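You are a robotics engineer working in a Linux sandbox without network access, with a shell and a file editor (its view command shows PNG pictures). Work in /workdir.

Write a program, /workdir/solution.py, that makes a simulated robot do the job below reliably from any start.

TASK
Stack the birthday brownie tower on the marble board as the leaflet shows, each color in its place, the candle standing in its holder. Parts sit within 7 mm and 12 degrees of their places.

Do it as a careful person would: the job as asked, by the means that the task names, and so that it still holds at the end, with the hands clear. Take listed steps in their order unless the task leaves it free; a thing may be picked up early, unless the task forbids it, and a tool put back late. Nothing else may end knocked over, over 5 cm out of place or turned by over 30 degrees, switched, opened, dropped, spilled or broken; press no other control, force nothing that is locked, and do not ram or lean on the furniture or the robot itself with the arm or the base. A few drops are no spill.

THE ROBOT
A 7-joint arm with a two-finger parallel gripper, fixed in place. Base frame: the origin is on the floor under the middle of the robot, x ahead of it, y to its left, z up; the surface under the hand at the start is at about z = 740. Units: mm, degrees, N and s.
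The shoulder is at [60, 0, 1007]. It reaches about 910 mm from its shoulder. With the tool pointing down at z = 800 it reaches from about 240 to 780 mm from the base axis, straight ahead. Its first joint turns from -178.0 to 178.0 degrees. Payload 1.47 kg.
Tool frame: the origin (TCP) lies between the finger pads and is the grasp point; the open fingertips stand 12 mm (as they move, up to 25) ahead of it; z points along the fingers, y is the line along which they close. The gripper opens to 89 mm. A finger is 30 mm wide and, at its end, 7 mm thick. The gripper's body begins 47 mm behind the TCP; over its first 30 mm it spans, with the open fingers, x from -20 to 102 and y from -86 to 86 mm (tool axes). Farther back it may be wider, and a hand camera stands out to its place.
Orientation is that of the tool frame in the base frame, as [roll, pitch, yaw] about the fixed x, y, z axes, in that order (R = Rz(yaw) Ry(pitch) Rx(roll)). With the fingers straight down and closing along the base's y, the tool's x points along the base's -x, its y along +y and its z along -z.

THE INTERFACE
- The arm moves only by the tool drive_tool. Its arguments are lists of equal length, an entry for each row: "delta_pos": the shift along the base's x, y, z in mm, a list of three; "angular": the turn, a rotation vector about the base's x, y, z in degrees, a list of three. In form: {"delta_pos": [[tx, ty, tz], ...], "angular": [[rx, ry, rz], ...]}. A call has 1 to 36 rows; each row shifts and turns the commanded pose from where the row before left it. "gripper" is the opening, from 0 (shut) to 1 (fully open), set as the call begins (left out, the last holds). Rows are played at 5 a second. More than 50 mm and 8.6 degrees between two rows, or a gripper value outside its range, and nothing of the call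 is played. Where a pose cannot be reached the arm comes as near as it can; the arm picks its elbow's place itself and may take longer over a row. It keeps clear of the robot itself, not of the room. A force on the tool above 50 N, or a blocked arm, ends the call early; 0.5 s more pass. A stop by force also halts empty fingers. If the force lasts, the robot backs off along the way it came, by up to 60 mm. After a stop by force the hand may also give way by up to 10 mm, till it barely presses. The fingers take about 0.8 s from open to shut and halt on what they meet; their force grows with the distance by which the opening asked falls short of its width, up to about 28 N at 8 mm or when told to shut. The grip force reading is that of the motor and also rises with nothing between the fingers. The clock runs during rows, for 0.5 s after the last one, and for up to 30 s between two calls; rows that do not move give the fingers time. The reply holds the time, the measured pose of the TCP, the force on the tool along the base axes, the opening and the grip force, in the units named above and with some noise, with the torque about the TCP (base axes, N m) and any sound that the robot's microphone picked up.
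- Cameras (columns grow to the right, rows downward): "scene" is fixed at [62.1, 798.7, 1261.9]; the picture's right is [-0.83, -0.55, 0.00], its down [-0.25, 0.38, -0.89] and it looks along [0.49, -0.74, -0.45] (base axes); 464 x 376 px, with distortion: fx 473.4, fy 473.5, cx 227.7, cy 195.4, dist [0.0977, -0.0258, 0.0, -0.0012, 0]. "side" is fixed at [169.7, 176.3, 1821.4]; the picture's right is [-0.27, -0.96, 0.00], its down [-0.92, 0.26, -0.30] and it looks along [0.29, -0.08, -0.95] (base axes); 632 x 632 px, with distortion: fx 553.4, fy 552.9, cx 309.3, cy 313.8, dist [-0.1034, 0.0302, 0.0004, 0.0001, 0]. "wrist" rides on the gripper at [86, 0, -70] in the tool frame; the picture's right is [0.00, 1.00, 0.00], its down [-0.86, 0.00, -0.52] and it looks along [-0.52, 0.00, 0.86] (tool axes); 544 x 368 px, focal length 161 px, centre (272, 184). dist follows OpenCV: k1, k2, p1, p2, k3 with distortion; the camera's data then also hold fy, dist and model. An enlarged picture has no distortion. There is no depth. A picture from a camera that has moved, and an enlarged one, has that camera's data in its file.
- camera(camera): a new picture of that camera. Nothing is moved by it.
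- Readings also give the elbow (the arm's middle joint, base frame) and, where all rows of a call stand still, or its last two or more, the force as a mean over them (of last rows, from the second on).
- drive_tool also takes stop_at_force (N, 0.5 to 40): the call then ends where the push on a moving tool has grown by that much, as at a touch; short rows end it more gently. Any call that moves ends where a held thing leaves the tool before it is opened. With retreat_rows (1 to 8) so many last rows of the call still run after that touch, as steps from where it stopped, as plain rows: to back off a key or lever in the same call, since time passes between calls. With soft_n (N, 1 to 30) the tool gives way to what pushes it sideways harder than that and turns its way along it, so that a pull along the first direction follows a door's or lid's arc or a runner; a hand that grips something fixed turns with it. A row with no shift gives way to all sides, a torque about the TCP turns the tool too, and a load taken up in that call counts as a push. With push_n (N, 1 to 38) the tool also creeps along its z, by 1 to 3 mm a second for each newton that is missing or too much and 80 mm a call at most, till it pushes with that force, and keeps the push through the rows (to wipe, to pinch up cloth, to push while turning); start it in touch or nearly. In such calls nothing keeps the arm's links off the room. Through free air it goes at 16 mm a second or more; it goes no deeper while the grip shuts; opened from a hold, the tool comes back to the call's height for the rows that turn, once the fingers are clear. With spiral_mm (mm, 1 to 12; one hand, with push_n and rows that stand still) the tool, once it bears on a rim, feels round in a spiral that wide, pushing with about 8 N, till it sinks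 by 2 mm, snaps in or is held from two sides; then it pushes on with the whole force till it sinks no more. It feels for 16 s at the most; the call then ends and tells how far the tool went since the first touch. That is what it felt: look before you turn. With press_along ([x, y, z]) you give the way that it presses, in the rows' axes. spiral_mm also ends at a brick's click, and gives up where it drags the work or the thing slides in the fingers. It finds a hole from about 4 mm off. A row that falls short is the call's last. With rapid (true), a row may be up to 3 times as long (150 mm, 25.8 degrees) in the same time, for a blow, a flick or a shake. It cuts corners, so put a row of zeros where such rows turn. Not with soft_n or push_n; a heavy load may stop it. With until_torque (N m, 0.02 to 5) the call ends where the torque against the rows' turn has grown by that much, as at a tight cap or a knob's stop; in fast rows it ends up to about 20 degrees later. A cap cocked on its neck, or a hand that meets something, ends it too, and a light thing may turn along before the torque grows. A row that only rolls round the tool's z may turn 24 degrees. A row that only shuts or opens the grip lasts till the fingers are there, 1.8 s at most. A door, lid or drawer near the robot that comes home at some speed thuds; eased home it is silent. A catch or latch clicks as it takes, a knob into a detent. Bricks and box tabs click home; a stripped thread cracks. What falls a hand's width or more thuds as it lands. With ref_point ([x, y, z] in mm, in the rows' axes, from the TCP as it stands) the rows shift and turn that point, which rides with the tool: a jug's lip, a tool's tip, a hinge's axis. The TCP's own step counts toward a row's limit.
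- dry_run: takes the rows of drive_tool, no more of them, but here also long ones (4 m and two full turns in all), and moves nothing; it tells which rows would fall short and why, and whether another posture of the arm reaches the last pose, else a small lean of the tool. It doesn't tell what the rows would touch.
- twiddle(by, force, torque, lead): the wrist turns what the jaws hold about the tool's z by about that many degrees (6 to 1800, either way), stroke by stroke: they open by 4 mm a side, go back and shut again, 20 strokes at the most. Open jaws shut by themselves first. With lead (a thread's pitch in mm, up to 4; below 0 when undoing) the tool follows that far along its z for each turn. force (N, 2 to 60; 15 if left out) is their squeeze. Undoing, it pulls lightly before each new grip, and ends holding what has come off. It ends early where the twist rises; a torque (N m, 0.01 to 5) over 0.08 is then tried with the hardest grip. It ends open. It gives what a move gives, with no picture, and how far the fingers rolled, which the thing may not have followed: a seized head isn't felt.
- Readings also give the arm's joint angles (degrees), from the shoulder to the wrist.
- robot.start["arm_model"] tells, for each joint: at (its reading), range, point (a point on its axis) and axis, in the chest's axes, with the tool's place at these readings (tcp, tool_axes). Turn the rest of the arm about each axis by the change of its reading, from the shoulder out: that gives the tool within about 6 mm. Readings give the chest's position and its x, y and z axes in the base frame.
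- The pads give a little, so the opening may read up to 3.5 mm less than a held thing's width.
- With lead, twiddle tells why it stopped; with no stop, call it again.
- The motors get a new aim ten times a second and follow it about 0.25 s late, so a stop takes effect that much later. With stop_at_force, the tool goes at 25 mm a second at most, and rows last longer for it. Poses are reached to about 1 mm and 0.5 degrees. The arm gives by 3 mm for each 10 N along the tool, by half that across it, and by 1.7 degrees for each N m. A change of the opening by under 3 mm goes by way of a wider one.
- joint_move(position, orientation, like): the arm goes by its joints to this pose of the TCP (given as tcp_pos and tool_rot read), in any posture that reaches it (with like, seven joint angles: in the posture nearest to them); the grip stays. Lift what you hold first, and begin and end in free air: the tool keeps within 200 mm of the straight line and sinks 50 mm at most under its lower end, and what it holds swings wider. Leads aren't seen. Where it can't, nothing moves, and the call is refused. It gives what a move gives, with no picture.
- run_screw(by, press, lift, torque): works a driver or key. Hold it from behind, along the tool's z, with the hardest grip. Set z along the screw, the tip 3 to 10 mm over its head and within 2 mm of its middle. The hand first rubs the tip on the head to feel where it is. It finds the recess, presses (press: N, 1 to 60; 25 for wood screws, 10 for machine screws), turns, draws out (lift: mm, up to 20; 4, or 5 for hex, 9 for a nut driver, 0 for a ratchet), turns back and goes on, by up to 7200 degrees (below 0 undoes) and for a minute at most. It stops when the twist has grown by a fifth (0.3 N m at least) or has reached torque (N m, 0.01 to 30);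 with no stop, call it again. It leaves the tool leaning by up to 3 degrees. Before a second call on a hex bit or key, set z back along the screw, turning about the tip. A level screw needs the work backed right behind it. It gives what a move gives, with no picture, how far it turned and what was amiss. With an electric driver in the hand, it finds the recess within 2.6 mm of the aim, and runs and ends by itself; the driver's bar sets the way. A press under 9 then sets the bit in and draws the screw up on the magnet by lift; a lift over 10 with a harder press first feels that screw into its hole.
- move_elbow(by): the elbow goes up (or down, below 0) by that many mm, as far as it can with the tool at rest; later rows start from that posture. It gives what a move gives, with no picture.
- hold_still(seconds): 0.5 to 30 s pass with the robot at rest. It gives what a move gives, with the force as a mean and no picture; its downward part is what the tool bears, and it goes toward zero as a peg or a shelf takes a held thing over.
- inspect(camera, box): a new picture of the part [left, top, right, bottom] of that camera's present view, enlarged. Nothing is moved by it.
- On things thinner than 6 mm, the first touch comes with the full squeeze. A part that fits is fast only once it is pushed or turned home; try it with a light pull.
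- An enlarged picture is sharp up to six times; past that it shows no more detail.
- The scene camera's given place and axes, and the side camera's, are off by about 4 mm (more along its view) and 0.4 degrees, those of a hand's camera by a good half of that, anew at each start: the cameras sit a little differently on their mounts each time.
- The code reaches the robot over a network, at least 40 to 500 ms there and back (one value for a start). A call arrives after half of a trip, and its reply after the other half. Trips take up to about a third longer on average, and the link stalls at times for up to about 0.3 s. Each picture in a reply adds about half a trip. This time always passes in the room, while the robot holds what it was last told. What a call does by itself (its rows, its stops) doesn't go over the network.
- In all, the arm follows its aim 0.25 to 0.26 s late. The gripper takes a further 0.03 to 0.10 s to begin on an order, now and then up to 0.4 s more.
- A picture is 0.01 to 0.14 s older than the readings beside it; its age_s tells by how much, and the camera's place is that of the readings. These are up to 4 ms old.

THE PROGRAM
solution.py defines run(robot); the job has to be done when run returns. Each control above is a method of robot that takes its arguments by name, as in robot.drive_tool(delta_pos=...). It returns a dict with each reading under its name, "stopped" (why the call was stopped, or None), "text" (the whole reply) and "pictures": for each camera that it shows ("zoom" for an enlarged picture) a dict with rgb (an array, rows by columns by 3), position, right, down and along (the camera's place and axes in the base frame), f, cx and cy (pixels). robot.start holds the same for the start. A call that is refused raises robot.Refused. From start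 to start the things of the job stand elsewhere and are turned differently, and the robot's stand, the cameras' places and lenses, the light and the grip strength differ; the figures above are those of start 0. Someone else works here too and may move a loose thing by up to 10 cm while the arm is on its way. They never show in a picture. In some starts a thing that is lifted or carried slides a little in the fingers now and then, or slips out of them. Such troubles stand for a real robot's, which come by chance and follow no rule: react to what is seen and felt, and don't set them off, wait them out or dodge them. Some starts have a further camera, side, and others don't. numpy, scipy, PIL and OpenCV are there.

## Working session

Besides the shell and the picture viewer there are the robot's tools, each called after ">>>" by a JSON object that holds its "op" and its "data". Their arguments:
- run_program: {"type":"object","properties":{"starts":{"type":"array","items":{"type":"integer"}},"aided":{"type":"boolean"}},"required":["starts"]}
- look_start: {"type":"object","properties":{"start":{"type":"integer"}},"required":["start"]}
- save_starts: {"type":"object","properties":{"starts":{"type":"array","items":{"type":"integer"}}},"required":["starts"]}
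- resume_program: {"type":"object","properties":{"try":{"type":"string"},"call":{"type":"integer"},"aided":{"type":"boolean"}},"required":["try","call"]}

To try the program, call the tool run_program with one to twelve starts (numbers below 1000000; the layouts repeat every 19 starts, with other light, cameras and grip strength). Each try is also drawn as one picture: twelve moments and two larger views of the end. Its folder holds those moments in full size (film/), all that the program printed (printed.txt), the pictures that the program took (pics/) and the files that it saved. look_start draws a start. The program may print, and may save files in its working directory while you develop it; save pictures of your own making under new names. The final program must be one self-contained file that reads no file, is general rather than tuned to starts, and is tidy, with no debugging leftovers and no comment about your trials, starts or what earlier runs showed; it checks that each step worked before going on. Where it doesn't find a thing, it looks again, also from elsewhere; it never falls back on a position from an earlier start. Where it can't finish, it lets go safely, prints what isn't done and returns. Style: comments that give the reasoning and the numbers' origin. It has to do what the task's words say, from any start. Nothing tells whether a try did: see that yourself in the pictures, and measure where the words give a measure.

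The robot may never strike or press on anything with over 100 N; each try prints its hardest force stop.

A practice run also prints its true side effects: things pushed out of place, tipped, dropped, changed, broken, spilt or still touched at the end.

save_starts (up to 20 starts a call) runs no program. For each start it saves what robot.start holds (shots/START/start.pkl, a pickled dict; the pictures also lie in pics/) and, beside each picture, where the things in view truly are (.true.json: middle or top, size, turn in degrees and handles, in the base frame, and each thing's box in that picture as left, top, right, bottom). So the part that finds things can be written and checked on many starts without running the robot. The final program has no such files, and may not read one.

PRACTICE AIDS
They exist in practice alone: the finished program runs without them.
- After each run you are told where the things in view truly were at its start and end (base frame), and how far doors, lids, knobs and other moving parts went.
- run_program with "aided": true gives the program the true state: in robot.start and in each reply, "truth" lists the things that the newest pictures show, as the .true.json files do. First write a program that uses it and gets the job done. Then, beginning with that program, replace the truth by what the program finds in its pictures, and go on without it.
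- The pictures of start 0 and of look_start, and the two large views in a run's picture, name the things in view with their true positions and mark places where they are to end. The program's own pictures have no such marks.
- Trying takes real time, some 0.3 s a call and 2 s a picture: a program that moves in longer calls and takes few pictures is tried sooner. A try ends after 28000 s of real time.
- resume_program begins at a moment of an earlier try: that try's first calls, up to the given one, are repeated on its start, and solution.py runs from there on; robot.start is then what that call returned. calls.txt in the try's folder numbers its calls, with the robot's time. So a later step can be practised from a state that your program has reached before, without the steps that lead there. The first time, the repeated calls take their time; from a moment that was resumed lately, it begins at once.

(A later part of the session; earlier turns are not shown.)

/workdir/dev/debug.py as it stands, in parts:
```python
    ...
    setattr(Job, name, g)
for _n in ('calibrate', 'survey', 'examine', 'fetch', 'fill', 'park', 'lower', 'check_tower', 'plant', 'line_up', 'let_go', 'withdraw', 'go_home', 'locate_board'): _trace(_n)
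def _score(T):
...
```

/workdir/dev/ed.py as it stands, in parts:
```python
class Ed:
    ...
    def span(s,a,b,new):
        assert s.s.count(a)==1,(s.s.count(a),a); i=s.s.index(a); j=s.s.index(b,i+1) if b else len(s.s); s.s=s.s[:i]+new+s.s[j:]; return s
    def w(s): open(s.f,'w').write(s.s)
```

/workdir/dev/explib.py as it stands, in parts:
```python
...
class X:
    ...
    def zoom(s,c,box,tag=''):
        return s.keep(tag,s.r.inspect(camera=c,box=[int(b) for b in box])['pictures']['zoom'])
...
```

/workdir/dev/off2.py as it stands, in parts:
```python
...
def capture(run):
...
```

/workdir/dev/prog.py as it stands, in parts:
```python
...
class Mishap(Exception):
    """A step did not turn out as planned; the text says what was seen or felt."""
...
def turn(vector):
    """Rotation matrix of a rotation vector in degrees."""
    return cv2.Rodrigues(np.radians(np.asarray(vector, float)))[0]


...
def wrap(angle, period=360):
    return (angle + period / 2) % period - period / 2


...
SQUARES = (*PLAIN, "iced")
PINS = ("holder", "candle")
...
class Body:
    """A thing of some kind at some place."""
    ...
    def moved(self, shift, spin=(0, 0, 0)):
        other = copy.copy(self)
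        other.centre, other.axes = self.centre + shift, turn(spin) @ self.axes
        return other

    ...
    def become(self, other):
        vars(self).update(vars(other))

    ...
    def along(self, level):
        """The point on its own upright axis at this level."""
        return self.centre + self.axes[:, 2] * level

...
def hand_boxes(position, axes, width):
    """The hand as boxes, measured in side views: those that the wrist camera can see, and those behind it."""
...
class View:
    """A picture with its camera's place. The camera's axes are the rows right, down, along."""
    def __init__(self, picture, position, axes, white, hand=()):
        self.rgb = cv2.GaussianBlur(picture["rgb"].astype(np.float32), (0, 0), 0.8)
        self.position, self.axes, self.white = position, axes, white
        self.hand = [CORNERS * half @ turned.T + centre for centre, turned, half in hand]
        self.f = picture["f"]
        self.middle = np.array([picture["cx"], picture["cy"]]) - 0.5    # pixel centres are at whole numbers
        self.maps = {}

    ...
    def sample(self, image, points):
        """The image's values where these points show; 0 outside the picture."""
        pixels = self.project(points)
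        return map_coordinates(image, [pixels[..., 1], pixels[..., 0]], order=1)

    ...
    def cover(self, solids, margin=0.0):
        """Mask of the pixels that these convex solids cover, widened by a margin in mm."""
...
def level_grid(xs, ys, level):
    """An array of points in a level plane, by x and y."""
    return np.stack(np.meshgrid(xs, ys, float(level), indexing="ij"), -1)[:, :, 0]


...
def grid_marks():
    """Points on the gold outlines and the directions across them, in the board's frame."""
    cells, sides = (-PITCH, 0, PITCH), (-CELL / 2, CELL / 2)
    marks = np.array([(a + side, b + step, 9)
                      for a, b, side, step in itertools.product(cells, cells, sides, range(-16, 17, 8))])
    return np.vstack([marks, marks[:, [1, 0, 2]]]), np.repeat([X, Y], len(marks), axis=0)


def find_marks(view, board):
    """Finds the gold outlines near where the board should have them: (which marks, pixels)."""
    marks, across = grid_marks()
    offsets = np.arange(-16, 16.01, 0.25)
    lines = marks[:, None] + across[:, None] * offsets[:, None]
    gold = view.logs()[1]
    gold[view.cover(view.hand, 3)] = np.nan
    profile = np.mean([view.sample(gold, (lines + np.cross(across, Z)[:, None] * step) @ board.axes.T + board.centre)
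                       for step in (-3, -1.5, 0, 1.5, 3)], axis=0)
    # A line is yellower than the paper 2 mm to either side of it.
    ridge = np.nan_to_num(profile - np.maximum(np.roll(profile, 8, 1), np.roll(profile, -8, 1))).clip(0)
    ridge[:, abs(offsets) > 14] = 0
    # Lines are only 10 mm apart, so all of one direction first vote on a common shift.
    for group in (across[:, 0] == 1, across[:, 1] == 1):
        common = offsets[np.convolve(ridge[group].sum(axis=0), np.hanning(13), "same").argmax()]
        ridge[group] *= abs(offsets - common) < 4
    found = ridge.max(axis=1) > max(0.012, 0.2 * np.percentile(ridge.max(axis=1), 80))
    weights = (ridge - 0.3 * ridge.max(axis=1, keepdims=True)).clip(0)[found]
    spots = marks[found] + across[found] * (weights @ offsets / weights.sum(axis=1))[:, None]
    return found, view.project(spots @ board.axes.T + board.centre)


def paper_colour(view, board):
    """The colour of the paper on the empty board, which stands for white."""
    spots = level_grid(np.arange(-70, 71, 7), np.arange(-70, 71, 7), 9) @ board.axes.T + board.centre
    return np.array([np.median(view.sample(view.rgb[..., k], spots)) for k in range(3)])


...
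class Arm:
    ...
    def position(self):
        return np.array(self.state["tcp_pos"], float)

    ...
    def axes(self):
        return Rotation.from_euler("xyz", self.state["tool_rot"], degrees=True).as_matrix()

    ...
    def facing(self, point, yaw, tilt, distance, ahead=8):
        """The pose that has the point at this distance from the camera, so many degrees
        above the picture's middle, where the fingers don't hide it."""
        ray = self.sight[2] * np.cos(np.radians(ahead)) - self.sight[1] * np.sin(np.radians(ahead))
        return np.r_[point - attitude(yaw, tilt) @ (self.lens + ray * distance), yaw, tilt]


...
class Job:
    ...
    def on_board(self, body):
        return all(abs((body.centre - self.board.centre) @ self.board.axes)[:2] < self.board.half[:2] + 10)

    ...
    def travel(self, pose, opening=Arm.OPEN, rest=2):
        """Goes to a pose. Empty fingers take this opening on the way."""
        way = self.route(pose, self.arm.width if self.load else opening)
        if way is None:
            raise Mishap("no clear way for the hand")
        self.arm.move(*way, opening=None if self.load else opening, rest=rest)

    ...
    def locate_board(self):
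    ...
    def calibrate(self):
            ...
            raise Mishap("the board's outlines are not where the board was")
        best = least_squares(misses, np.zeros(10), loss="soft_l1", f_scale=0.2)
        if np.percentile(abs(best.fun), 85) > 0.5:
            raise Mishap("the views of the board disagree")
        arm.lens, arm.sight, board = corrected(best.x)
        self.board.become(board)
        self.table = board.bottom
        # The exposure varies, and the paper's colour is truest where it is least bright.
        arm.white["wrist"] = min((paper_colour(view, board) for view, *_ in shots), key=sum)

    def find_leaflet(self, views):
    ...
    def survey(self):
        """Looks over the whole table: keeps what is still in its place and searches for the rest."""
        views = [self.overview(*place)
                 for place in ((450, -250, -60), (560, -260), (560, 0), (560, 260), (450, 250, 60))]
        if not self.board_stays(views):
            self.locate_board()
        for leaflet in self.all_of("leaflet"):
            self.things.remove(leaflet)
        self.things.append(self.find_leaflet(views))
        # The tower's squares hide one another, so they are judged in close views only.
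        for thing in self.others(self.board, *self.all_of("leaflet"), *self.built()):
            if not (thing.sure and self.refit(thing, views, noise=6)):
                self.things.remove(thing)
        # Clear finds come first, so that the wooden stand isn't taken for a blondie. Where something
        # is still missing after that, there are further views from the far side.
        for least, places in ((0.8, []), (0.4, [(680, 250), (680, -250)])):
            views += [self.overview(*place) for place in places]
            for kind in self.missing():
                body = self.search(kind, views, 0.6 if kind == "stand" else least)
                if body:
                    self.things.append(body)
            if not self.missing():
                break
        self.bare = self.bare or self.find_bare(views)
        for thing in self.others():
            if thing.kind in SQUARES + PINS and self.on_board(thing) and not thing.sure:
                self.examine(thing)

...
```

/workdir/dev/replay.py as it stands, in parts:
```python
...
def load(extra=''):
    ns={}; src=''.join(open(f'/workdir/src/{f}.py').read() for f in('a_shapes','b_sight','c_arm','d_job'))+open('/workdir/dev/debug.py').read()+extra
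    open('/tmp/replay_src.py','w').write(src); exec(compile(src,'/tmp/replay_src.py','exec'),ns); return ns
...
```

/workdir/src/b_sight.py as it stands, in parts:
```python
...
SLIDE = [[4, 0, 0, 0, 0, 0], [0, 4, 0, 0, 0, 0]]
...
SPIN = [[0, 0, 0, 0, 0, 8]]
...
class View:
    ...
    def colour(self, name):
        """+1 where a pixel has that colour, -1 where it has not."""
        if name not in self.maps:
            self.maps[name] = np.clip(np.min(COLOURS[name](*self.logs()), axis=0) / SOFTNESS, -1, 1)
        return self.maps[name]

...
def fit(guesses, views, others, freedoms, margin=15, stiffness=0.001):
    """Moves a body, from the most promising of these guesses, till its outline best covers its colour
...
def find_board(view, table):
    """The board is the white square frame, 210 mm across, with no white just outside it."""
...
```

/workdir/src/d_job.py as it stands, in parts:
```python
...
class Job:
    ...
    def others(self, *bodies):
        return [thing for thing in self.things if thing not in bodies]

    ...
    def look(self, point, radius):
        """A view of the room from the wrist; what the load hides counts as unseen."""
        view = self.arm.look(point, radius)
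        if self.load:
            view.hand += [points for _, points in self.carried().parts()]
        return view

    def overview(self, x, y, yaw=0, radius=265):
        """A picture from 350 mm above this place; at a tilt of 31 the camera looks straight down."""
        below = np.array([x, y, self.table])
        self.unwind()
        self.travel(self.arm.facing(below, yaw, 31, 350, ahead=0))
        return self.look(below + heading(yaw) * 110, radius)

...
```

View /tmp/m.png

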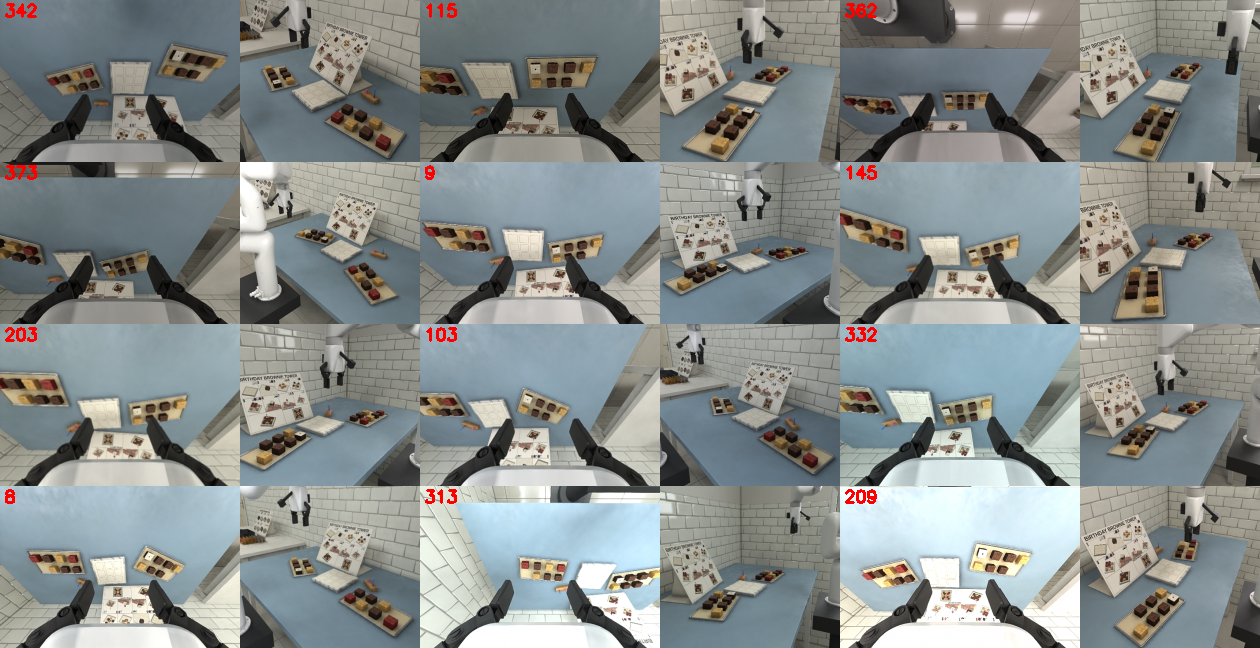

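```bash
cd /workdir; cat > /tmp/t.py <<'E'
import cv2,numpy as np,glob
d='runs/034_start209/pics/'
# table pixels across the sheen gradient
P=[]
for n in ('032','035','053','055','058'):
    im=cv2.GaussianBlur(cv2.imread(d+n+'_zoom.png').astype(np.float32),(0,0),2)[...,::-1]
    P.append(im[100:300,150:330].reshape(-1,3))
P=np.vstack(P)
for r in range(130,256,8):
    m=(abs(P[:,0]-r)<4)&(P[:,2]>=P[:,0]-1)
    if m.sum()>50: print(r,m.sum(),np.median(P[m],0).round(1))
for n in ('004','071','073','076','081','086','091','096'):
    im=cv2.imread(d+n+'_zoom.png'); print(n,[np.bincount(im[...,k].ravel(),minlength=256)[244:].tolist() for k in (2,)], im.reshape(-1,3).mean(0).round())
E
python3 /tmp/t.py; ls runs/034_start209/pics | grep png | sed -n 30,60p | tr '\n' ' '; python3 - <<'E'
import cv2,numpy as np
d='/workdir/runs/034_start209/pics/'
ims=[cv2.imread(d+n+'_zoom.png') for n in ('086','091','096','088')]
import glob
P=sorted(glob.glob(d+'*zoom.png'))[28:33]
print(P)
ims+= [cv2.imread(p) for p in P[:2]]
cv2.imwrite('/tmp/m.png',np.vstack([np.hstack(ims[i:i+2]) for i in range(0,6,2)]))
E
```

```text
170 127 [170.9 192.3 202.5]
178 668 [180.2 201.9 212.5]
186 3288 [186.8 208.9 220. ]
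194 6589 [194.5 217.8 228.7]
202 9548 [202.1 225.4 236. ]
210 9040 [210.  234.3 244.9]
218 9320 [217.9 241.7 252.1]
226 16799 [227.2 250.  254.5]
234 34906 [233.5 254.5 254.6]
242 18307 [242.1 254.6 254.6]
250 28998 [250.5 254.6 254.6]
004 [[1259, 1288, 1358, 1277, 1334, 1245, 1388, 1695, 3497, 9672, 21079, 69264]] [222. 225. 222.]
071 [[345, 300, 316, 295, 354, 300, 304, 411, 1314, 7520, 23809, 84887]] [227. 229. 226.]
073 [[839, 789, 787, 822, 817, 785, 728, 770, 1712, 7426, 21039, 76249]] [233. 234. 228.]
076 [[285, 214, 220, 230, 226, 216, 256, 307, 1247, 6768, 22119, 78301]] [229. 231. 226.]
081 [[1159, 1294, 1516, 1644, 1574, 1632, 1610, 1738, 3551, 11320, 28955, 95758]] [236. 238. 236.]
086 [[2047, 2054, 1979, 1909, 1668, 1402, 1348, 1323, 1720, 3039, 5947, 23417]] [215. 218. 210.]
091 [[683, 626, 637, 704, 744, 757, 746, 906, 1743, 5417, 13584, 55837]] [207. 213. 211.]
096 [[2435, 2807, 3088, 3430, 3642, 3746, 3620, 3789, 4335, 7523, 15008, 50452]] [228. 231. 225.]
099_zoom.png 101_zoom.png 105_zoom.png 108_zoom.png 112_zoom.png 118_zoom.png 121_zoom.png 123_zoom.png 125_zoom.png 128_zoom.png 130_zoom.png 133_zoom.png 135_zoom.png 139_zoom.png 142_zoom.png 145_zoom.png 152_zoom.png 154_zoom.png 156_zoom.png 159_zoom.png 161_zoom.png 164_zoom.png 166_zoom.png 170_zoom.png 173_zoom.png 176_zoom.png 183_zoom.png 185_zoom.png 187_zoom.png 189_zoom.png 191_zoom.png ['/workdir/runs/034_start209/pics/105_zoom.png', '/workdir/runs/034_start209/pics/108_zoom.png', '/workdir/runs/034_start209/pics/112_zoom.png', '/workdir/runs/034_start209/pics/118_zoom.png', '/workdir/runs/034_start209/pics/121_zoom.png']
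```

View /tmp/m.png

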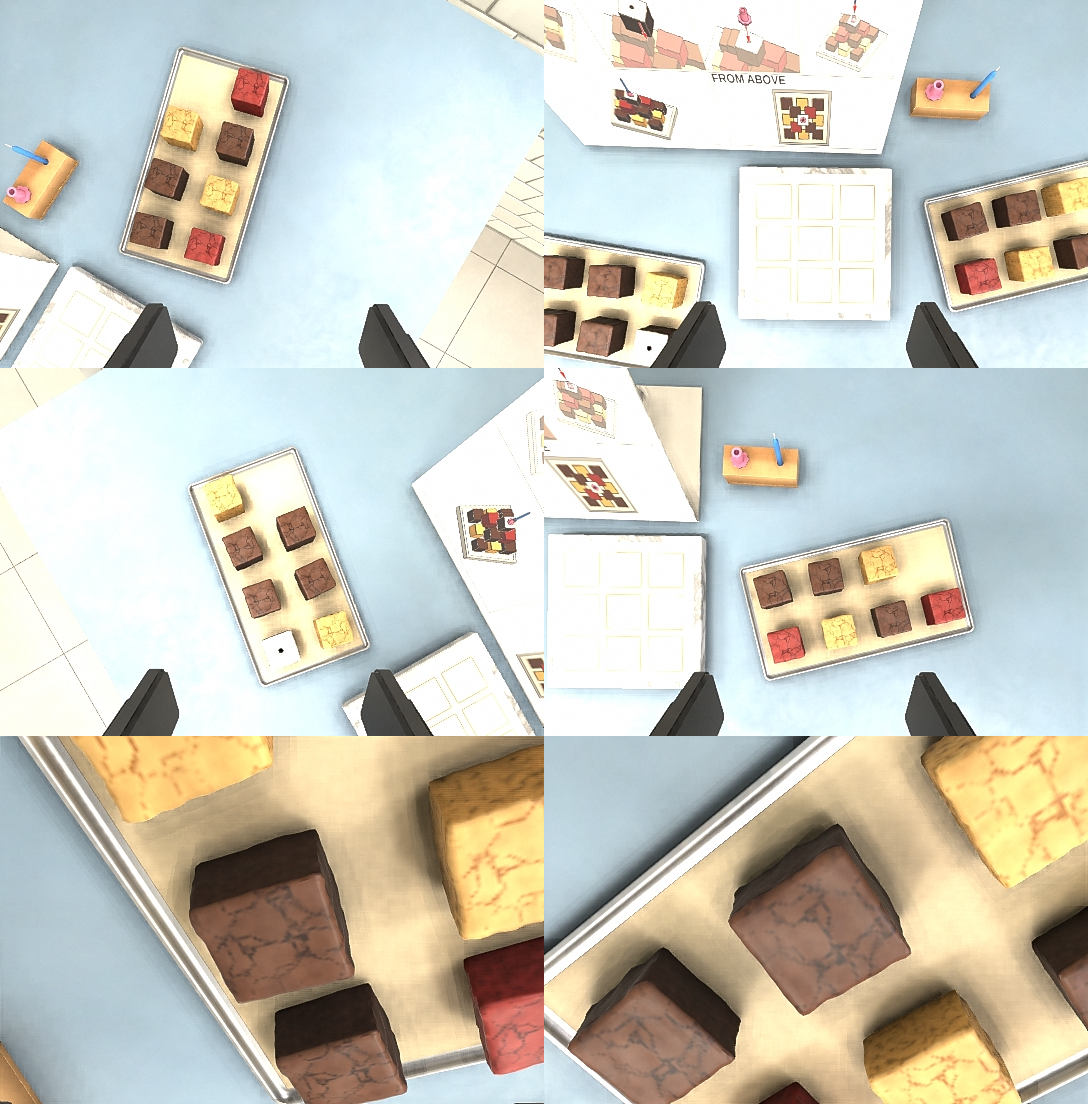

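```bash
cd /workdir; cat dev/replay.py dev/off2.py dev/ed.py dev/build.sh; ls -d runs/*/rec.pkl | wc -l; nproc
```

```text
"""python3 dev/replay.py RUN : replays the recorded replies against the present sources (trace in /tmp/trace.txt)"""
import sys,pickle,os
def load(extra=''):
    ns={}; src=''.join(open(f'/workdir/src/{f}.py').read() for f in('a_shapes','b_sight','c_arm','d_job'))+open('/workdir/dev/debug.py').read()+extra
    open('/tmp/replay_src.py','w').write(src); exec(compile(src,'/tmp/replay_src.py','exec'),ns); return ns
def record(run):
    import glob,numpy as np; from PIL import Image
    start,rec=pickle.load(open(f'/workdir/runs/{run}/rec.pkl','rb'))
    F=iter(sorted(f for f in glob.glob(f'/workdir/runs/{run}/pics/*.png') if not os.path.basename(f).startswith('000_')))
    for n,k,r in rec:
        for p in r['pictures'].values(): p['rgb']=np.array(Image.open(next(F)).convert('RGB'))
    return start,rec
class Replay:
    replay=True
    class Refused(Exception): pass
    def __init__(s,run): s.start,s.rec=record(run); s.i=0
    def __getattr__(s,name):
        def call(**kw):
            if name=='dry_run' and (s.i>=len(s.rec) or s.rec[s.i][0]!=name): return {}
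            while name!='dry_run' and s.i<len(s.rec) and s.rec[s.i][0]=='dry_run': s.i+=1
            if s.i>=len(s.rec) or s.rec[s.i][0]!=name: raise SystemExit(f'diverged at {s.i}: {name}')
            s.i+=1; return s.rec[s.i-1][2]
        return call
if __name__=='__main__':
    os.chdir('/tmp'); load()['run'](Replay(sys.argv[1]))
"""offline: run(RUN, upto) replays the recorded run with the sources saved in that run, capturing views by call number"""
import sys,pickle,numpy as np; sys.path.insert(0,'/workdir/dev')
from replay import Replay
import os
def capture(run):
    src=open(f'/workdir/runs/{run}/solution.py').read(); ns={}
    exec(compile(src,'x','exec'),ns)
    V={}; J=[]; F=[]
    look=ns['Arm'].look
    def l(self,*a,**k):
        v=look(self,*a,**k); V[len(ns['_REC'])]=v; return v
    ns['Arm'].look=l
    init=ns['Job'].__init__
    def i(self,r): init(self,r); J.append(self)
    ns['Job'].__init__=i
    f0=ns['fit']
    import copy
    def f(g,v,o,fr,*a,**k):
        b=f0(g,v,o,fr,*a,**k); F.append(dict(call=len(ns['_REC']),who=sys._getframe(1).f_code.co_name,g=copy.deepcopy(g),v=v,o=copy.deepcopy(o),fr=fr,k=k,b=copy.deepcopy(b))); return b
    ns['fit']=f
    d=os.getcwd(); os.chdir('/tmp'); ns['run'](Replay(run)); os.chdir(d)
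    return ns,J[0],V,F
PAL={'brown':(120,60,0),'yellow':(255,220,0),'red':(255,0,0),'white':(255,255,255),'pink':(255,100,220),'blue':(0,60,255)}
def classes(v):
    im=np.full(v.rgb.shape,70,np.uint8)
    for k,c in PAL.items(): im[v.colour(k)>0]=c
    return im
class Ed:
    def __init__(s,f): s.f=f'/workdir/src/{f}.py' if '/' not in f else f; s.s=open(s.f).read()
    def r(s,a,b):
        assert s.s.count(a)==1,(s.s.count(a),a); s.s=s.s.replace(a,b); return s
    def span(s,a,b,new):
        assert s.s.count(a)==1,(s.s.count(a),a); i=s.s.index(a); j=s.s.index(b,i+1) if b else len(s.s); s.s=s.s[:i]+new+s.s[j:]; return s
    def w(s): open(s.f,'w').write(s.s)
#!/bin/bash
cd /workdir; cat src/a_shapes.py src/b_sight.py src/c_arm.py src/d_job.py > dev/prog.py
if [ "$1" = final ]; then cp dev/prog.py solution.py; else cat dev/prog.py dev/debug.py $1 > solution.py; fi
python3 -m py_compile solution.py
67
2
```

```bash
cd /workdir; cat > dev/refs.py <<'E'
"""paper vs table vs finger colours in the calibration views of all recorded runs"""
import sys,glob,pickle,json,re,numpy as np,cv2; sys.path.insert(0,'dev')
from replay import load
ns=load(); globals().update({k:ns[k] for k in 'View Body turn Z wrap level_grid hand_boxes Rotation paper_colour'.split()})
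S={}
for p in sorted(glob.glob('runs/*/rec.pkl')):
    r=p.split('/')[1]
    if int(r[:3])>=16: S[int(r.split('start')[1])]=r
out={}
for s,r in sorted(S.items()):
    start,rec=pickle.load(open(f'runs/{r}/rec.pkl','rb'))
    if not start.get('truth'): continue
    F=sorted(f for f in glob.glob(f'runs/{r}/pics/*.png') if '/000_' not in f)
    R=[x for x in rec if x[2]['pictures']][:7]
    t=[t for t in R[0][2]['truth'] if t['name']=='marble board'][0]; b=Body('board',t['centre'],turn(Z*wrap(t['yaw'],90)))
    V=[]
    for f,(n,k,st) in zip(F,R):
        p=dict(list(st['pictures'].values())[0]); p['rgb']=cv2.imread(f)[...,::-1].copy()
        ax=Rotation.from_euler('xyz',st['tool_rot'],degrees=True).as_matrix()
        V.append(View(p,np.array(p['position']),np.array([p['right'],p['down'],p['along']]),None,hand_boxes(np.array(st['tcp_pos']),ax,st['gripper_width'])[0]))
    out[s]=(b,[(v.rgb.astype(np.float16),v.position,v.axes,v.hand,v.f,v.middle) for v in V])
pickle.dump({s:((b.centre,b.axes),v) for s,(b,v) in out.items()},open('/tmp/refs.pkl','wb'))
print(len(out))
E
python3 dev/refs.py; cat > /tmp/t.py <<'E'
import sys,pickle,numpy as np,cv2; sys.path.insert(0,'/workdir/dev')
from replay import load
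ns=load(); globals().update({k:ns[k] for k in 'View Body turn Z wrap level_grid paper_colour'.split()})
D=pickle.load(open('/tmp/refs.pkl','rb'))
def mk(t):
    v=View.__new__(View); v.rgb=t[0].astype(np.float32); v.position,v.axes,v.hand,v.f,v.middle=t[1:]; v.maps={}; return v
uv=lambda c,w:(lambda l:np.array([l[0]-l[1],l[1]-l[2],l[0]]))(np.log((c+4)/(w+4)))
A={}
for s,((c,a),V) in D.items():
    b=Body('board',c,a); V=[mk(t) for t in V]; cal=V[2:7]
    W=min((paper_colour(v,b) for v in cal),key=sum)
    g=level_grid(np.arange(-160,161,5),np.arange(-160,161,5),-9).reshape(-1,3); g=g[abs(g[:,:2]).max(1)>125]@b.axes.T+b.centre
    T=[];Fi=[]
    for v in cal:
        px=np.stack([v.sample(v.rgb[...,k],g) for k in range(3)],1); px=px[(px[:,2]>px[:,0])&(px[:,0]>60)]; T.append(np.median(px,0))
    m=cv2.erode(V[0].cover(V[0].hand[:6]).astype(np.uint8),np.ones((9,9)))>0
    f=np.median(V[0].rgb[m],0); fm=V[0].rgb[m]; fm=fm[fm.sum(1)<3*130].mean(0)
    for k,x in dict(raw=uv(W,np.ones(3)*200),table=uv(np.median(T,0),W),tmin=uv(min(T,key=sum),W),finger=uv(f,W),fmean=uv(fm,W),mean=uv(np.mean([v.rgb.mean((0,1)) for v in cal],0),W),first=uv(paper_colour(V[0],b),W)).items(): A.setdefault(k,[]).append(x)
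    if W.max()>225: print(s,W.round(),[paper_colour(v,b).round().tolist() for v in cal[:3]])
for k,x in A.items(): print(k,np.mean(x,0).round(3),np.std(x,0).round(3),np.min(x,0).round(3),np.max(x,0).round(3))
E
python3 /tmp/t.py
```

```text
Traceback (most recent call last):
  File "/workdir/dev/refs.py", line 19, in <module>
    ax=Rotation.from_euler('xyz',st['tool_rot'],degrees=True).as_matrix()
                                 ~~^^^^^^^^^^^^
KeyError: 'tool_rot'
Traceback (most recent call last):
  File "/tmp/t.py", line 4, in <module>
    D=pickle.load(open('/tmp/refs.pkl','rb'))
                  ~~~~^^^^^^^^^^^^^^^^^^^^^^
FileNotFoundError: [Errno 2] No such file or directory: '/tmp/refs.pkl'
```

```bash
cd /workdir; python3 - <<'E'
import sys; sys.path.insert(0,'dev')
from ed import Ed
Ed('/workdir/dev/refs.py').r("R=[x for x in rec if x[2]['pictures']][:7]","""R=[];last={}
    for n,k,st in rec:
        last={**last,**st}
        if st['pictures']: R.append((n,k,last))
    R=R[:7]""").w()
E
python3 dev/refs.py && python3 /tmp/t.py
```

```text
38
156 [242. 226. 202.] [[242.0, 226.0, 202.0], [249.0, 233.0, 210.0], [255.0, 246.0, 221.0]]
raw [ 0.032  0.088 -0.052] [0.024 0.022 0.086] [-0.034  0.029 -0.225] [0.102 0.148 0.187]
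table [-0.155 -0.142 -0.541] [0.007 0.005 0.047] [-0.169 -0.151 -0.63 ] [-0.141 -0.131 -0.452]
tmin [-0.156 -0.142 -0.619] [0.006 0.005 0.052] [-0.169 -0.156 -0.709] [-0.142 -0.134 -0.492]
finger [-0.039 -0.036 -1.648] [0.009 0.01  0.08 ] [-0.054 -0.06  -1.808] [-0.022 -0.018 -1.492]
fmean [-0.04  -0.043 -1.613] [0.006 0.007 0.168] [-0.053 -0.058 -1.818] [-0.026 -0.031 -1.117]
mean [-0.043 -0.044 -0.225] [0.004 0.004 0.032] [-0.052 -0.053 -0.276] [-0.034 -0.032 -0.147]
first [0.001 0.004 0.102] [0.004 0.003 0.062] [-0.013 -0.005 -0.008] [0.009 0.009 0.207]
```

```bash
cd /workdir; cat > /tmp/t.py <<'E'
import sys,pickle,numpy as np,cv2; sys.path.insert(0,'/workdir/dev')
from replay import load
ns=load(); globals().update({k:ns[k] for k in 'View Body turn Z wrap level_grid paper_colour'.split()})
D=pickle.load(open('/tmp/refs.pkl','rb'))
def mk(t):
    v=View.__new__(View); v.rgb=t[0].astype(np.float32); v.position,v.axes,v.hand,v.f,v.middle=t[1:]; v.maps={}; return v
uv=lambda c,w:(lambda l:np.array([l[0]-l[1],l[1]-l[2],l[0]]))(np.log((c+4)/(w+4)))
def tab(vs,gain=1,pc=75):
    px=np.vstack([np.minimum(v.rgb*gain,255).reshape(-1,3) for v in vs]); px=px[px.max(1)<248]
    k=px[:,2]-px[:,0]
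    return np.median(px[k>=np.percentile(k,pc)],0)/gain
A={}
for s,((c,a),V) in D.items():
    b=Body('board',c,a); V=[mk(t) for t in V]; cal=V[2:7]
    W=min((paper_colour(v,b) for v in cal),key=sum); g=380/W[0]
    for k,x in dict(first=uv(tab(V[:1]),W),first_over=uv(tab(V[:1],g),W),first60=uv(tab(V[:1],1,60),W),first60_over=uv(tab(V[:1],g,60),W),cal=uv(tab(cal),W),cal_over=uv(tab(cal,g),W),cal50=uv(tab(cal,1,50),W),cal50_over=uv(tab(cal,g,50),W),scene=uv(tab(V[1:2]),paper_colour(V[1],b))).items(): A.setdefault(k,[]).append(x)
for k,x in A.items(): print(k,np.mean(x,0).round(3),np.std(x,0).round(3),np.min(x,0).round(3),np.max(x,0).round(3))
class P: pass
for names in (['004'],['071','073','076','078','081']):
    vs=[]
    for n in names: p=P(); p.rgb=cv2.GaussianBlur(cv2.imread(f'/workdir/runs/034_start209/pics/{n}_zoom.png')[...,::-1].astype(np.float32),(0,0),.8); vs.append(p)
    print(tab(vs),tab(vs,1,50))
E
python3 /tmp/t.py
```

```text
first [-0.162 -0.14  -0.433] [0.006 0.004 0.079] [-0.169 -0.152 -0.589] [-0.145 -0.133 -0.316]
first_over [-0.155 -0.137 -0.685] [0.016 0.01  0.071] [-0.179 -0.155 -0.857] [-0.123 -0.118 -0.527]
first60 [-0.164 -0.137 -0.461] [0.005 0.004 0.069] [-0.173 -0.145 -0.601] [-0.149 -0.131 -0.359]
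first60_over [-0.134 -0.121 -0.947] [0.039 0.028 0.363] [-0.178 -0.155 -1.538] [-0.057 -0.062 -0.531]
cal [-0.155 -0.141 -0.51 ] [0.003 0.004 0.041] [-0.161 -0.151 -0.58 ] [-0.147 -0.134 -0.429]
cal_over [-0.162 -0.144 -0.659] [0.004 0.003 0.036] [-0.171 -0.154 -0.763] [-0.155 -0.139 -0.569]
cal50 [-0.144 -0.131 -0.553] [0.007 0.007 0.044] [-0.157 -0.142 -0.624] [-0.13  -0.119 -0.449]
cal50_over [-0.16  -0.142 -0.692] [0.003 0.003 0.04 ] [-0.168 -0.152 -0.78 ] [-0.154 -0.137 -0.596]
scene [-0.165 -0.148 -0.514] [0.007 0.004 0.043] [-0.175 -0.157 -0.592] [-0.148 -0.139 -0.427]
[204.90184 229.95158 241.12375] [203.87071 227.89206 238.2309 ]
[203.62115 224.98764 234.51321] [196.25888 217.30093 226.90472]
```

```bash
cd /workdir; cp -r src /tmp/src_before_expo; cp -r src dev/src_good6; python3 - <<'E'
import sys; sys.path.insert(0,'dev')
from ed import Ed
e=Ed('b_sight')
e.r('''SOFTNESS = 0.04     # about the grain of u and v in dark places
''','''SOFTNESS = 0.04     # about the grain of u and v in dark places
BURNT = 248         # from here on a channel may be clipped: 255, less the grain
''')
e.r('''        red, green, blue = np.moveaxis(np.log((self.rgb + 4) / (self.white + 4)), 2, 0).astype(np.float32)
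        return red - green, green - blue, red
''','''        """Maps of u, v and light. A burnt-out channel is brighter than it shows, so it is raised to what the
        next one suggests: all that is bright here is white, or else warm with u about half of v."""
        red, green, blue = np.moveaxis(np.log((self.rgb + 4) / (self.white + 4)), 2, 0).astype(np.float32)
        burnt = self.rgb > BURNT
        np.maximum(green, blue, out=green, where=burnt[..., 1])
        np.maximum(red, 1.5 * green - 0.5 * blue, out=red, where=burnt[..., 0])
        return red - green, green - blue, red
''')
e.r('''"white": lambda u, v, light: (u + v + 0.15 + light.clip(0), 0.1''','''"white": lambda u, v, light: (u + v + 0.15, 0.1''')
e.span('def find_board(view, table):','    offsets = (np.moveaxis','''def find_board(views, table):
    """The board is the white square frame, 210 mm across, with no white just outside it. All the views
    vote on where it is, since glare can turn the table white in one; the first gives its exact place."""
    cell = 4.0
    grid = level_grid(np.arange(250, 1000, cell), np.arange(-450, 450, cell), table + 18)
    white = sum(view.sample(view.colour("white"), grid) for view in views)
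''')
e.r('''score = cv2.filter2D(white, -1, frame / frame.sum() - outside / outside.sum())''','''score = cv2.filter2D(white, -1, frame / frame.sum() - outside / outside.sum(), borderType=cv2.BORDER_CONSTANT)''')
e.r('''turn(Z * yaw))], [view], [], SLIDE + SPIN)''','''turn(Z * yaw))], views[:1], [], SLIDE + SPIN)''')
e.span('def paper_colour(view, board):',None,'''def paper_colour(view, board=None):
    """The colour of the paper on the empty board, which stands for white. Till the board is found, or
    if it is burnt out, the table tells it: the paper is 1.82, 1.55 and 1.35 times as bright in red,
    green and blue, and the table makes up more than the bluest quarter of a wide view."""
    if board:
        spots = level_grid(np.arange(-70, 71, 7), np.arange(-70, 71, 7), 9) @ board.axes.T + board.centre
        paper = np.array([np.median(view.sample(view.rgb[..., k], spots)) for k in range(3)])
        if paper.max() < BURNT:
            return paper
    pixels = view.rgb[view.rgb.max(axis=2) < BURNT]
    blueness = pixels[:, 2] - pixels[:, 0]
    return np.median(pixels[blueness >= np.percentile(blueness, 75)], axis=0) * [1.82, 1.55, 1.35]


''')
e.w()
e=Ed('d_job')
e.span('''            view = self.overview(x, y, radius=400)
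''','''            if board.match > 0.5:''','''            views = [self.overview(x, y, radius=400), self.arm.look(np.array([x, y, self.table]), 400, "scene")]
            if self.board is None:
                for view in views:
                    view.white = paper_colour(view)
            board = find_board(views, self.table)
''')
e.span('''            self.arm.white["wrist"] = paper_colour(view, board)
''','''        # If the board was moved''','''            self.arm.white = {camera: paper_colour(view, board) for camera, view in zip(("wrist", "scene"), views)}
''')
e.r("board = fit([board], [view], self.others(self.board, *riders), SLIDE + SPIN)","board = fit([board], views[:1], self.others(self.board, *riders), SLIDE + SPIN)")
e.w()
E
sed -n '/def locate_board/,/def calibrate/p' src/d_job.py; tail -5 src/b_sight.py; cat dev/sv.py
```

```text
    def locate_board(self):
        for x, y in ((560, 0), (520, 200), (520, -200)):
            views = [self.overview(x, y, radius=400), self.arm.look(np.array([x, y, self.table]), 400, "scene")]
            if self.board is None:
                for view in views:
                    view.white = paper_colour(view)
            board = find_board(views, self.table)
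            if board.match > 0.5:
                break
        else:
            raise Mishap("the board is not to be seen")
        if self.board is None:
            self.board = board
            self.things.append(board)
            self.arm.white = {camera: paper_colour(view, board) for camera, view in zip(("wrist", "scene"), views)}
        # If the board was moved, it was turned by the least that fits, and what stood on it went along.
        riders = [thing for thing in self.others(self.board) if thing.kind in SQUARES + PINS and self.on_board(thing)]
        board = fit([board], views[:1], self.others(self.board, *riders), SLIDE + SPIN)
        pivot, spin = self.board.centre, Z * wrap(board.yaw - self.board.yaw, 90)
        for thing in [self.board] + riders:
            thing.become(thing.moved(board.centre + turn(spin) @ (thing.centre - pivot) - thing.centre, spin))

    def calibrate(self):
    pixels = view.rgb[view.rgb.max(axis=2) < BURNT]
    blueness = pixels[:, 2] - pixels[:, 0]
    return np.median(pixels[blueness >= np.percentile(blueness, 75)], axis=0) * [1.82, 1.55, 1.35]


"""first survey of recorded runs, redone with the present sources on the recorded overviews"""
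import sys,pickle,os,numpy as np; sys.path.insert(0,'/workdir/dev')
from multiprocessing import Pool
def one(run):
    from replay import load,Replay
    ns=load(); r=Replay(run); job=ns['Job'](r); T=r.start['truth']
    try: job.arm.unfold(); job.locate_board(); job.calibrate()
    except BaseException as e: return f'{run} skip {e}'
    V=[]; arm=job.arm
    for n,k,rep in r.rec[r.i:]:
        if n=='dry_run': break
        if 'tcp_pos' in rep: arm.state=rep
        if rep.get('pictures'):
            V.append(ns['View'](rep['pictures']['zoom'],arm.position+arm.axes@arm.lens,arm.sight@arm.axes.T,arm.white['wrist'],ns['hand_boxes'](arm.position,arm.axes,arm.width)[0]))
    job.things.append(job.find_leaflet(V)); Q=[]
    for least in (.8,.4):
        for kind in job.missing():
            b=job.search(kind,V,.6 if kind=='stand' else least)
            if b: job.things.append(b)
        if least==.8: late=job.missing()
    worst=0; o=''
    for b in job.things[2:]:
        c=[t for t in T if ns['_NAME'].get(t['name'])==b.kind]
        if c:
            e=min(ns['apart'](b.centre,t['centre']) for t in c)
            if b.kind!='holder': worst=max(worst,e)
            if e>8: o+=f' BAD {b.kind} {e:.0f}'
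    h=[t for t in T if t['name']=='candle holder'][0]['centre']; s=job.all_of('stand')
    sq=[b for b in job.things if b.kind in ns['SQUARES']]
    return f"{run} v{len(V)} worst {worst:.1f} minq {min(b.match*min(1,b.seen/.8) for b in sq):.2f} unsure {sum(not b.sure for b in sq)} late {late} miss {job.missing()} stand "+(f"{ns['apart'](s[0].centre,h):.0f} m{s[0].match:.2f} s{s[0].seen:.2f}" if s else '-')+o
if __name__=='__main__':
    os.chdir('/tmp')
    with Pool(4) as p:
        for l in p.imap(one,sys.argv[1:]): print(l)
```

```bash
cd /workdir; python3 - <<'E'
import sys; sys.path.insert(0,'dev')
from ed import Ed
e=Ed('b_sight')
e.r('''        self.position, self.axes, self.white = position, axes, white
''','''        self.position, self.axes = position, axes
        self.white = paper_colour(self) if white is None else white
''').w()
e=Ed('d_job')
e.span('    def locate_board(self):','        marks, across = grid_marks()','''    def spot_board(self):
        """The board, and the views of wrist and scene camera that show it."""
        for x, y in ((560, 0), (520, 200), (520, -200)):
            views = [self.overview(x, y, radius=400), self.arm.look(np.array([x, y, self.table]), 400, "scene")]
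            board = find_board(views, self.table)
            if board.match > 0.5:
                return board, views
        raise Mishap("the board is not to be seen")

    def follow_board(self):
        """After a move of the board: it was turned by the least that fits, and what stood on it went along."""
        board, views = self.spot_board()
        riders = [thing for thing in self.others(self.board) if thing.kind in SQUARES + PINS and self.on_board(thing)]
        board = fit([board], views[:1], self.others(self.board, *riders), SLIDE + SPIN)
        pivot, spin = self.board.centre, Z * wrap(board.yaw - self.board.yaw, 90)
        for thing in [self.board] + riders:
            thing.become(thing.moved(board.centre + turn(spin) @ (thing.centre - pivot) - thing.centre, spin))

    def calibrate(self):
        """The wrist camera sits up to 4 mm and half a degree from its given place. Views of the
        empty board's outlines from five sides give its true place, and the board's with it."""
        arm, shots = self.arm, []
        self.board, (_, side) = self.spot_board()
        self.things = [self.board]
        for yaw, tilt in ((-80, 30), (-60, 0), (0, 10), (60, 0), (80, 30)):
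            self.travel(arm.facing(self.board.along(9), yaw, tilt, 240, ahead=12))
            view = arm.look(self.board.along(9), 115)
            shots.append((view, arm.position, arm.axes, *find_marks(view, self.board)))
''')
e.r('''        arm.white["wrist"] = min((paper_colour(view, board) for view, *_ in shots), key=sum)
''','''        arm.white = {"wrist": min((paper_colour(view, board) for view, *_ in shots), key=sum),
                     "scene": paper_colour(side, board)}
''')
e.r('''            self.locate_board()
        for leaflet''','''            self.follow_board()
        for leaflet''')
e.r('''                        self.locate_board()
''','')
e.w()
Ed('/workdir/dev/debug.py').r("'locate_board'","'spot_board', 'follow_board'").w()
Ed('/workdir/dev/sv.py').r("job.locate_board(); ","").w()
E
grep -n locate_board src/* dev/*.py | grep -v good | grep -v prog.py | head; for r in runs/*start120; do echo $r; grep -n -A6 "locate_board" $r/trace.txt | grep -E "fit (locate|find_board)" | cut -c1-170; tail -2 $r/printed.txt; done; dev/build.sh; python3 dev/replay.py 026_start166 | tail -2
```

```text
dev/flip.py:4:    self.arm.unfold(); self.locate_board(); self.calibrate(); self.survey()
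runs/020_start120
4-[3 t=6]    fit find_board board [582.4, 1.7, 749.0] yaw -9.9 lean 0.0 m 0.99 s 0.97 d [0.4, -0.3, 0.0] err [0.4, 1.7, 0.0] 0.1 tilt 0
5:[4 t=6]    fit locate_board board [582.7, 1.5, 749.0] yaw -9.8 lean 0.0 m 0.99 s 0.97 d [0.2, -0.2, 0.0] err [0.7, 1.5, 0.0] 0.2 tilt 0
225-[232 t=325]    fit find_board board [517.0, 1.9, 748.8] yaw -10.4 lean 0.0 m 0.99 s 0.97 d [-1.0, -0.1, 0.0] err [1.0, 0.9, -0.2] -0.4 tilt 0
226:[232 t=325]    fit locate_board board [516.9, 1.7, 748.8] yaw -10.3 lean 0.0 m 0.99 s 0.97 d [-0.1, -0.2, 0.0] err [0.9, 0.7, -0.2] -0.3 tilt 0
off: 221.5/tilt180 241.8/tilt180 200.2/tilt180 163.4/tilt180 228.4/22deg 142.5/tilt180 199.9/21deg 225.2/tilt180 252.4/21deg 186.7/tilt180 199.7 262.2/21deg 126.7 243.8/33deg 294.9
calls 236 t 331 cpu 7
runs/021_start120
4-[3 t=6]    fit find_board board [582.9, 1.6, 749.0] yaw -9.7 lean 0.0 m 0.99 s 0.97 d [0.9, -0.4, 0.0] err [0.9, 1.6, 0.0] 0.3 tilt 0
5:[4 t=6]    fit locate_board board [582.5, 1.5, 749.0] yaw -9.7 lean 0.0 m 0.99 s 0.97 d [-0.3, -0.1, 0.0] err [0.5, 1.5, 0.0] 0.3 tilt 0

calls 25 t 43 cpu 3
runs/022_start120
4-[3 t=6]    fit find_board board [582.3, 1.6, 749.0] yaw -9.9 lean 0.0 m 0.99 s 0.97 d [0.3, -0.4, 0.0] err [0.3, 1.6, 0.0] 0.1 tilt 0
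5:[4 t=6]    fit locate_board board [582.1, 1.7, 749.0] yaw -9.8 lean 0.0 m 0.99 s 0.97 d [-0.2, 0.1, 0.0] err [0.1, 1.7, 0.0] 0.2 tilt 0
off: 0.0 2.1 2.1 1.4 0.9 4.2 4.2 2.3 3.9 2.3 0.9 1.0 3.0 1.0 1.0
calls 333 t 452 cpu 10

calls 169 t 251 cpu 8
```

```bash
cd /workdir; tail -4 /tmp/trace.txt | cut -c1-200; cat > dev/over.py <<'E'
"""python3 dev/over.py LEVEL RUNS: redoes the recorded fits with the present sources, the wrist pictures scaled so that the paper's red is LEVEL (0: as recorded)"""
import sys,os,io,contextlib,pickle,numpy as np; sys.path.insert(0,'/workdir/dev')
from multiprocessing import Pool
LEVEL=float(sys.argv[1])
def one(run):
    from off2 import capture
    from replay import load
    with contextlib.redirect_stdout(io.StringIO()): old,job,V,F=capture(run)
    ns=load(); View=ns['View']; W=job.arm.white['wrist']; g=LEVEL/W[0] if LEVEL else 1
    keys=sorted(V); cache={}
    def conv(v,white):
        if id(v) not in cache:
            n=View.__new__(View); vars(n).update(vars(v)); n.maps={}
            scene=v.position[2]>1150 and abs(v.position[1])>400
            if not scene:
                n.rgb=np.minimum(v.rgb*np.float32(g),254.5); n.white=ns['paper_colour'](n) if white is None else white
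            cache[id(v)]=n
        return cache[id(v)]
    first=[conv(V[k],None) for k in keys[:7]]
    first[1].white=ns['paper_colour'](first[1])
    b0=[f['b'] for f in F if f['who']=='locate_board'][0]
    b=ns['find_board'](first[:2],740.); b1=ns['find_board'](first[:1],740.)
    white=min((ns['paper_colour'](v,b0) for v in first[2:7]),key=sum)
    marks=min(len(ns['find_marks'](v,b)[1]) for v in first[2:7])
    l=np.log((white+4)/(W*g+4)); txt=f"{run} board {ns['apart'](b.centre,b0.centre):.1f}/{ns['wrap'](b.yaw-b0.yaw,90):.1f} m{b.match:.2f} (wrist alone {ns['apart'](b1.centre,b0.centre):.0f}) marks {marks} white err {l[0]-l[1]:.3f} {l[1]-l[2]:.3f} {l[0]:.2f}"
    R=[]
    for f in F:
        if f['who'] in('find_board','locate_board','measure_pin'): continue
        vs=[conv(v,white) for v in f['v']]
        n=ns['_fit'](f['g'],vs,f['o'],f['fr'],**f['k'])
        R.append((run,f['call'],f['who'],n.kind,np.linalg.norm(n.centre-f['b'].centre),n.match,f['b'].match,n.seen,f['b'].seen))
    return txt,R
if __name__=='__main__':
    os.chdir('/tmp'); A=[]
    with Pool(2) as p:
        for t,R in p.imap(one,sys.argv[2:]): print(t,flush=True); A+=R
    pickle.dump(A,open('/tmp/over.pkl','wb'))
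    G={}
    for r in A:
        if r[6]>0.6 and r[8]>0.2: G.setdefault((r[2],r[3]),[]).append(r)
    for k,R in sorted(G.items()):
        d=np.array([r[4:] for r in R]); w=min(R,key=lambda r:r[5]); x=max(R,key=lambda r:r[4])
        print('%-13s %-8s n%3d shift med %.1f max %4.1f (%s@%d) match med %.2f (was %.2f) min %.2f (was %.2f %s@%d)'%(*k,len(R),np.median(d[:,0]),d[:,0].max(),x[0][-3:],x[1],np.median(d[:,1]),np.median(d[:,2]),w[5],w[6],w[0][-3:],w[1]))
E
ls -d runs/026* runs/025*; time python3 dev/over.py 380 026_start166 026_start167 026_start169 026_start170 025_start156 032_start202
```

```text
    if s.i>=len(s.rec) or s.rec[s.i][0]!=name: raise SystemExit(f'diverged at {s.i}: {name}')
                                               ^^^^^^^^^^^^^^^^^^^^^^^^^^^^^^^^^^^^^^^^^^^^^^
SystemExit: diverged at 169: hold_still

runs/025_start152
runs/025_start153
runs/025_start154
runs/025_start156
runs/025_start163
runs/025_start165
runs/026_start156
runs/026_start165
runs/026_start166
runs/026_start167
runs/026_start169
runs/026_start170multiprocessing.pool.RemoteTraceback: 
"""
Traceback (most recent call last):
  File "/workdir/dev/over.py", line 30, in one
    n=ns['_fit'](f['g'],vs,f['o'],f['fr'],**f['k'])
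  File "/tmp/replay_src.py", line 393, in fit
    windows = [Window(view, guesses[0], others, margin) for view in views]
               ~~~~~~^^^^^^^^^^^^^^^^^^^^^^^^^^^^^^^^^^
  File "/tmp/replay_src.py", line 355, in __init__
    pixels = view.project(body.points)
                          ^^^^^^^^^^^
AttributeError: 'Body' object has no attribute 'points'
"""

The above exception was the direct cause of the following exception:

Traceback (most recent call last):
  File "/workdir/dev/over.py", line 36, in <module>
    for t,R in p.imap(one,sys.argv[2:]): print(t,flush=True); A+=R
               ~~~~~~^^^^^^^^^^^^^^^^^^
AttributeError: 'Body' object has no attribute 'points'

real	0m13.908s
user	0m26.536s
sys	0m0.658s
```

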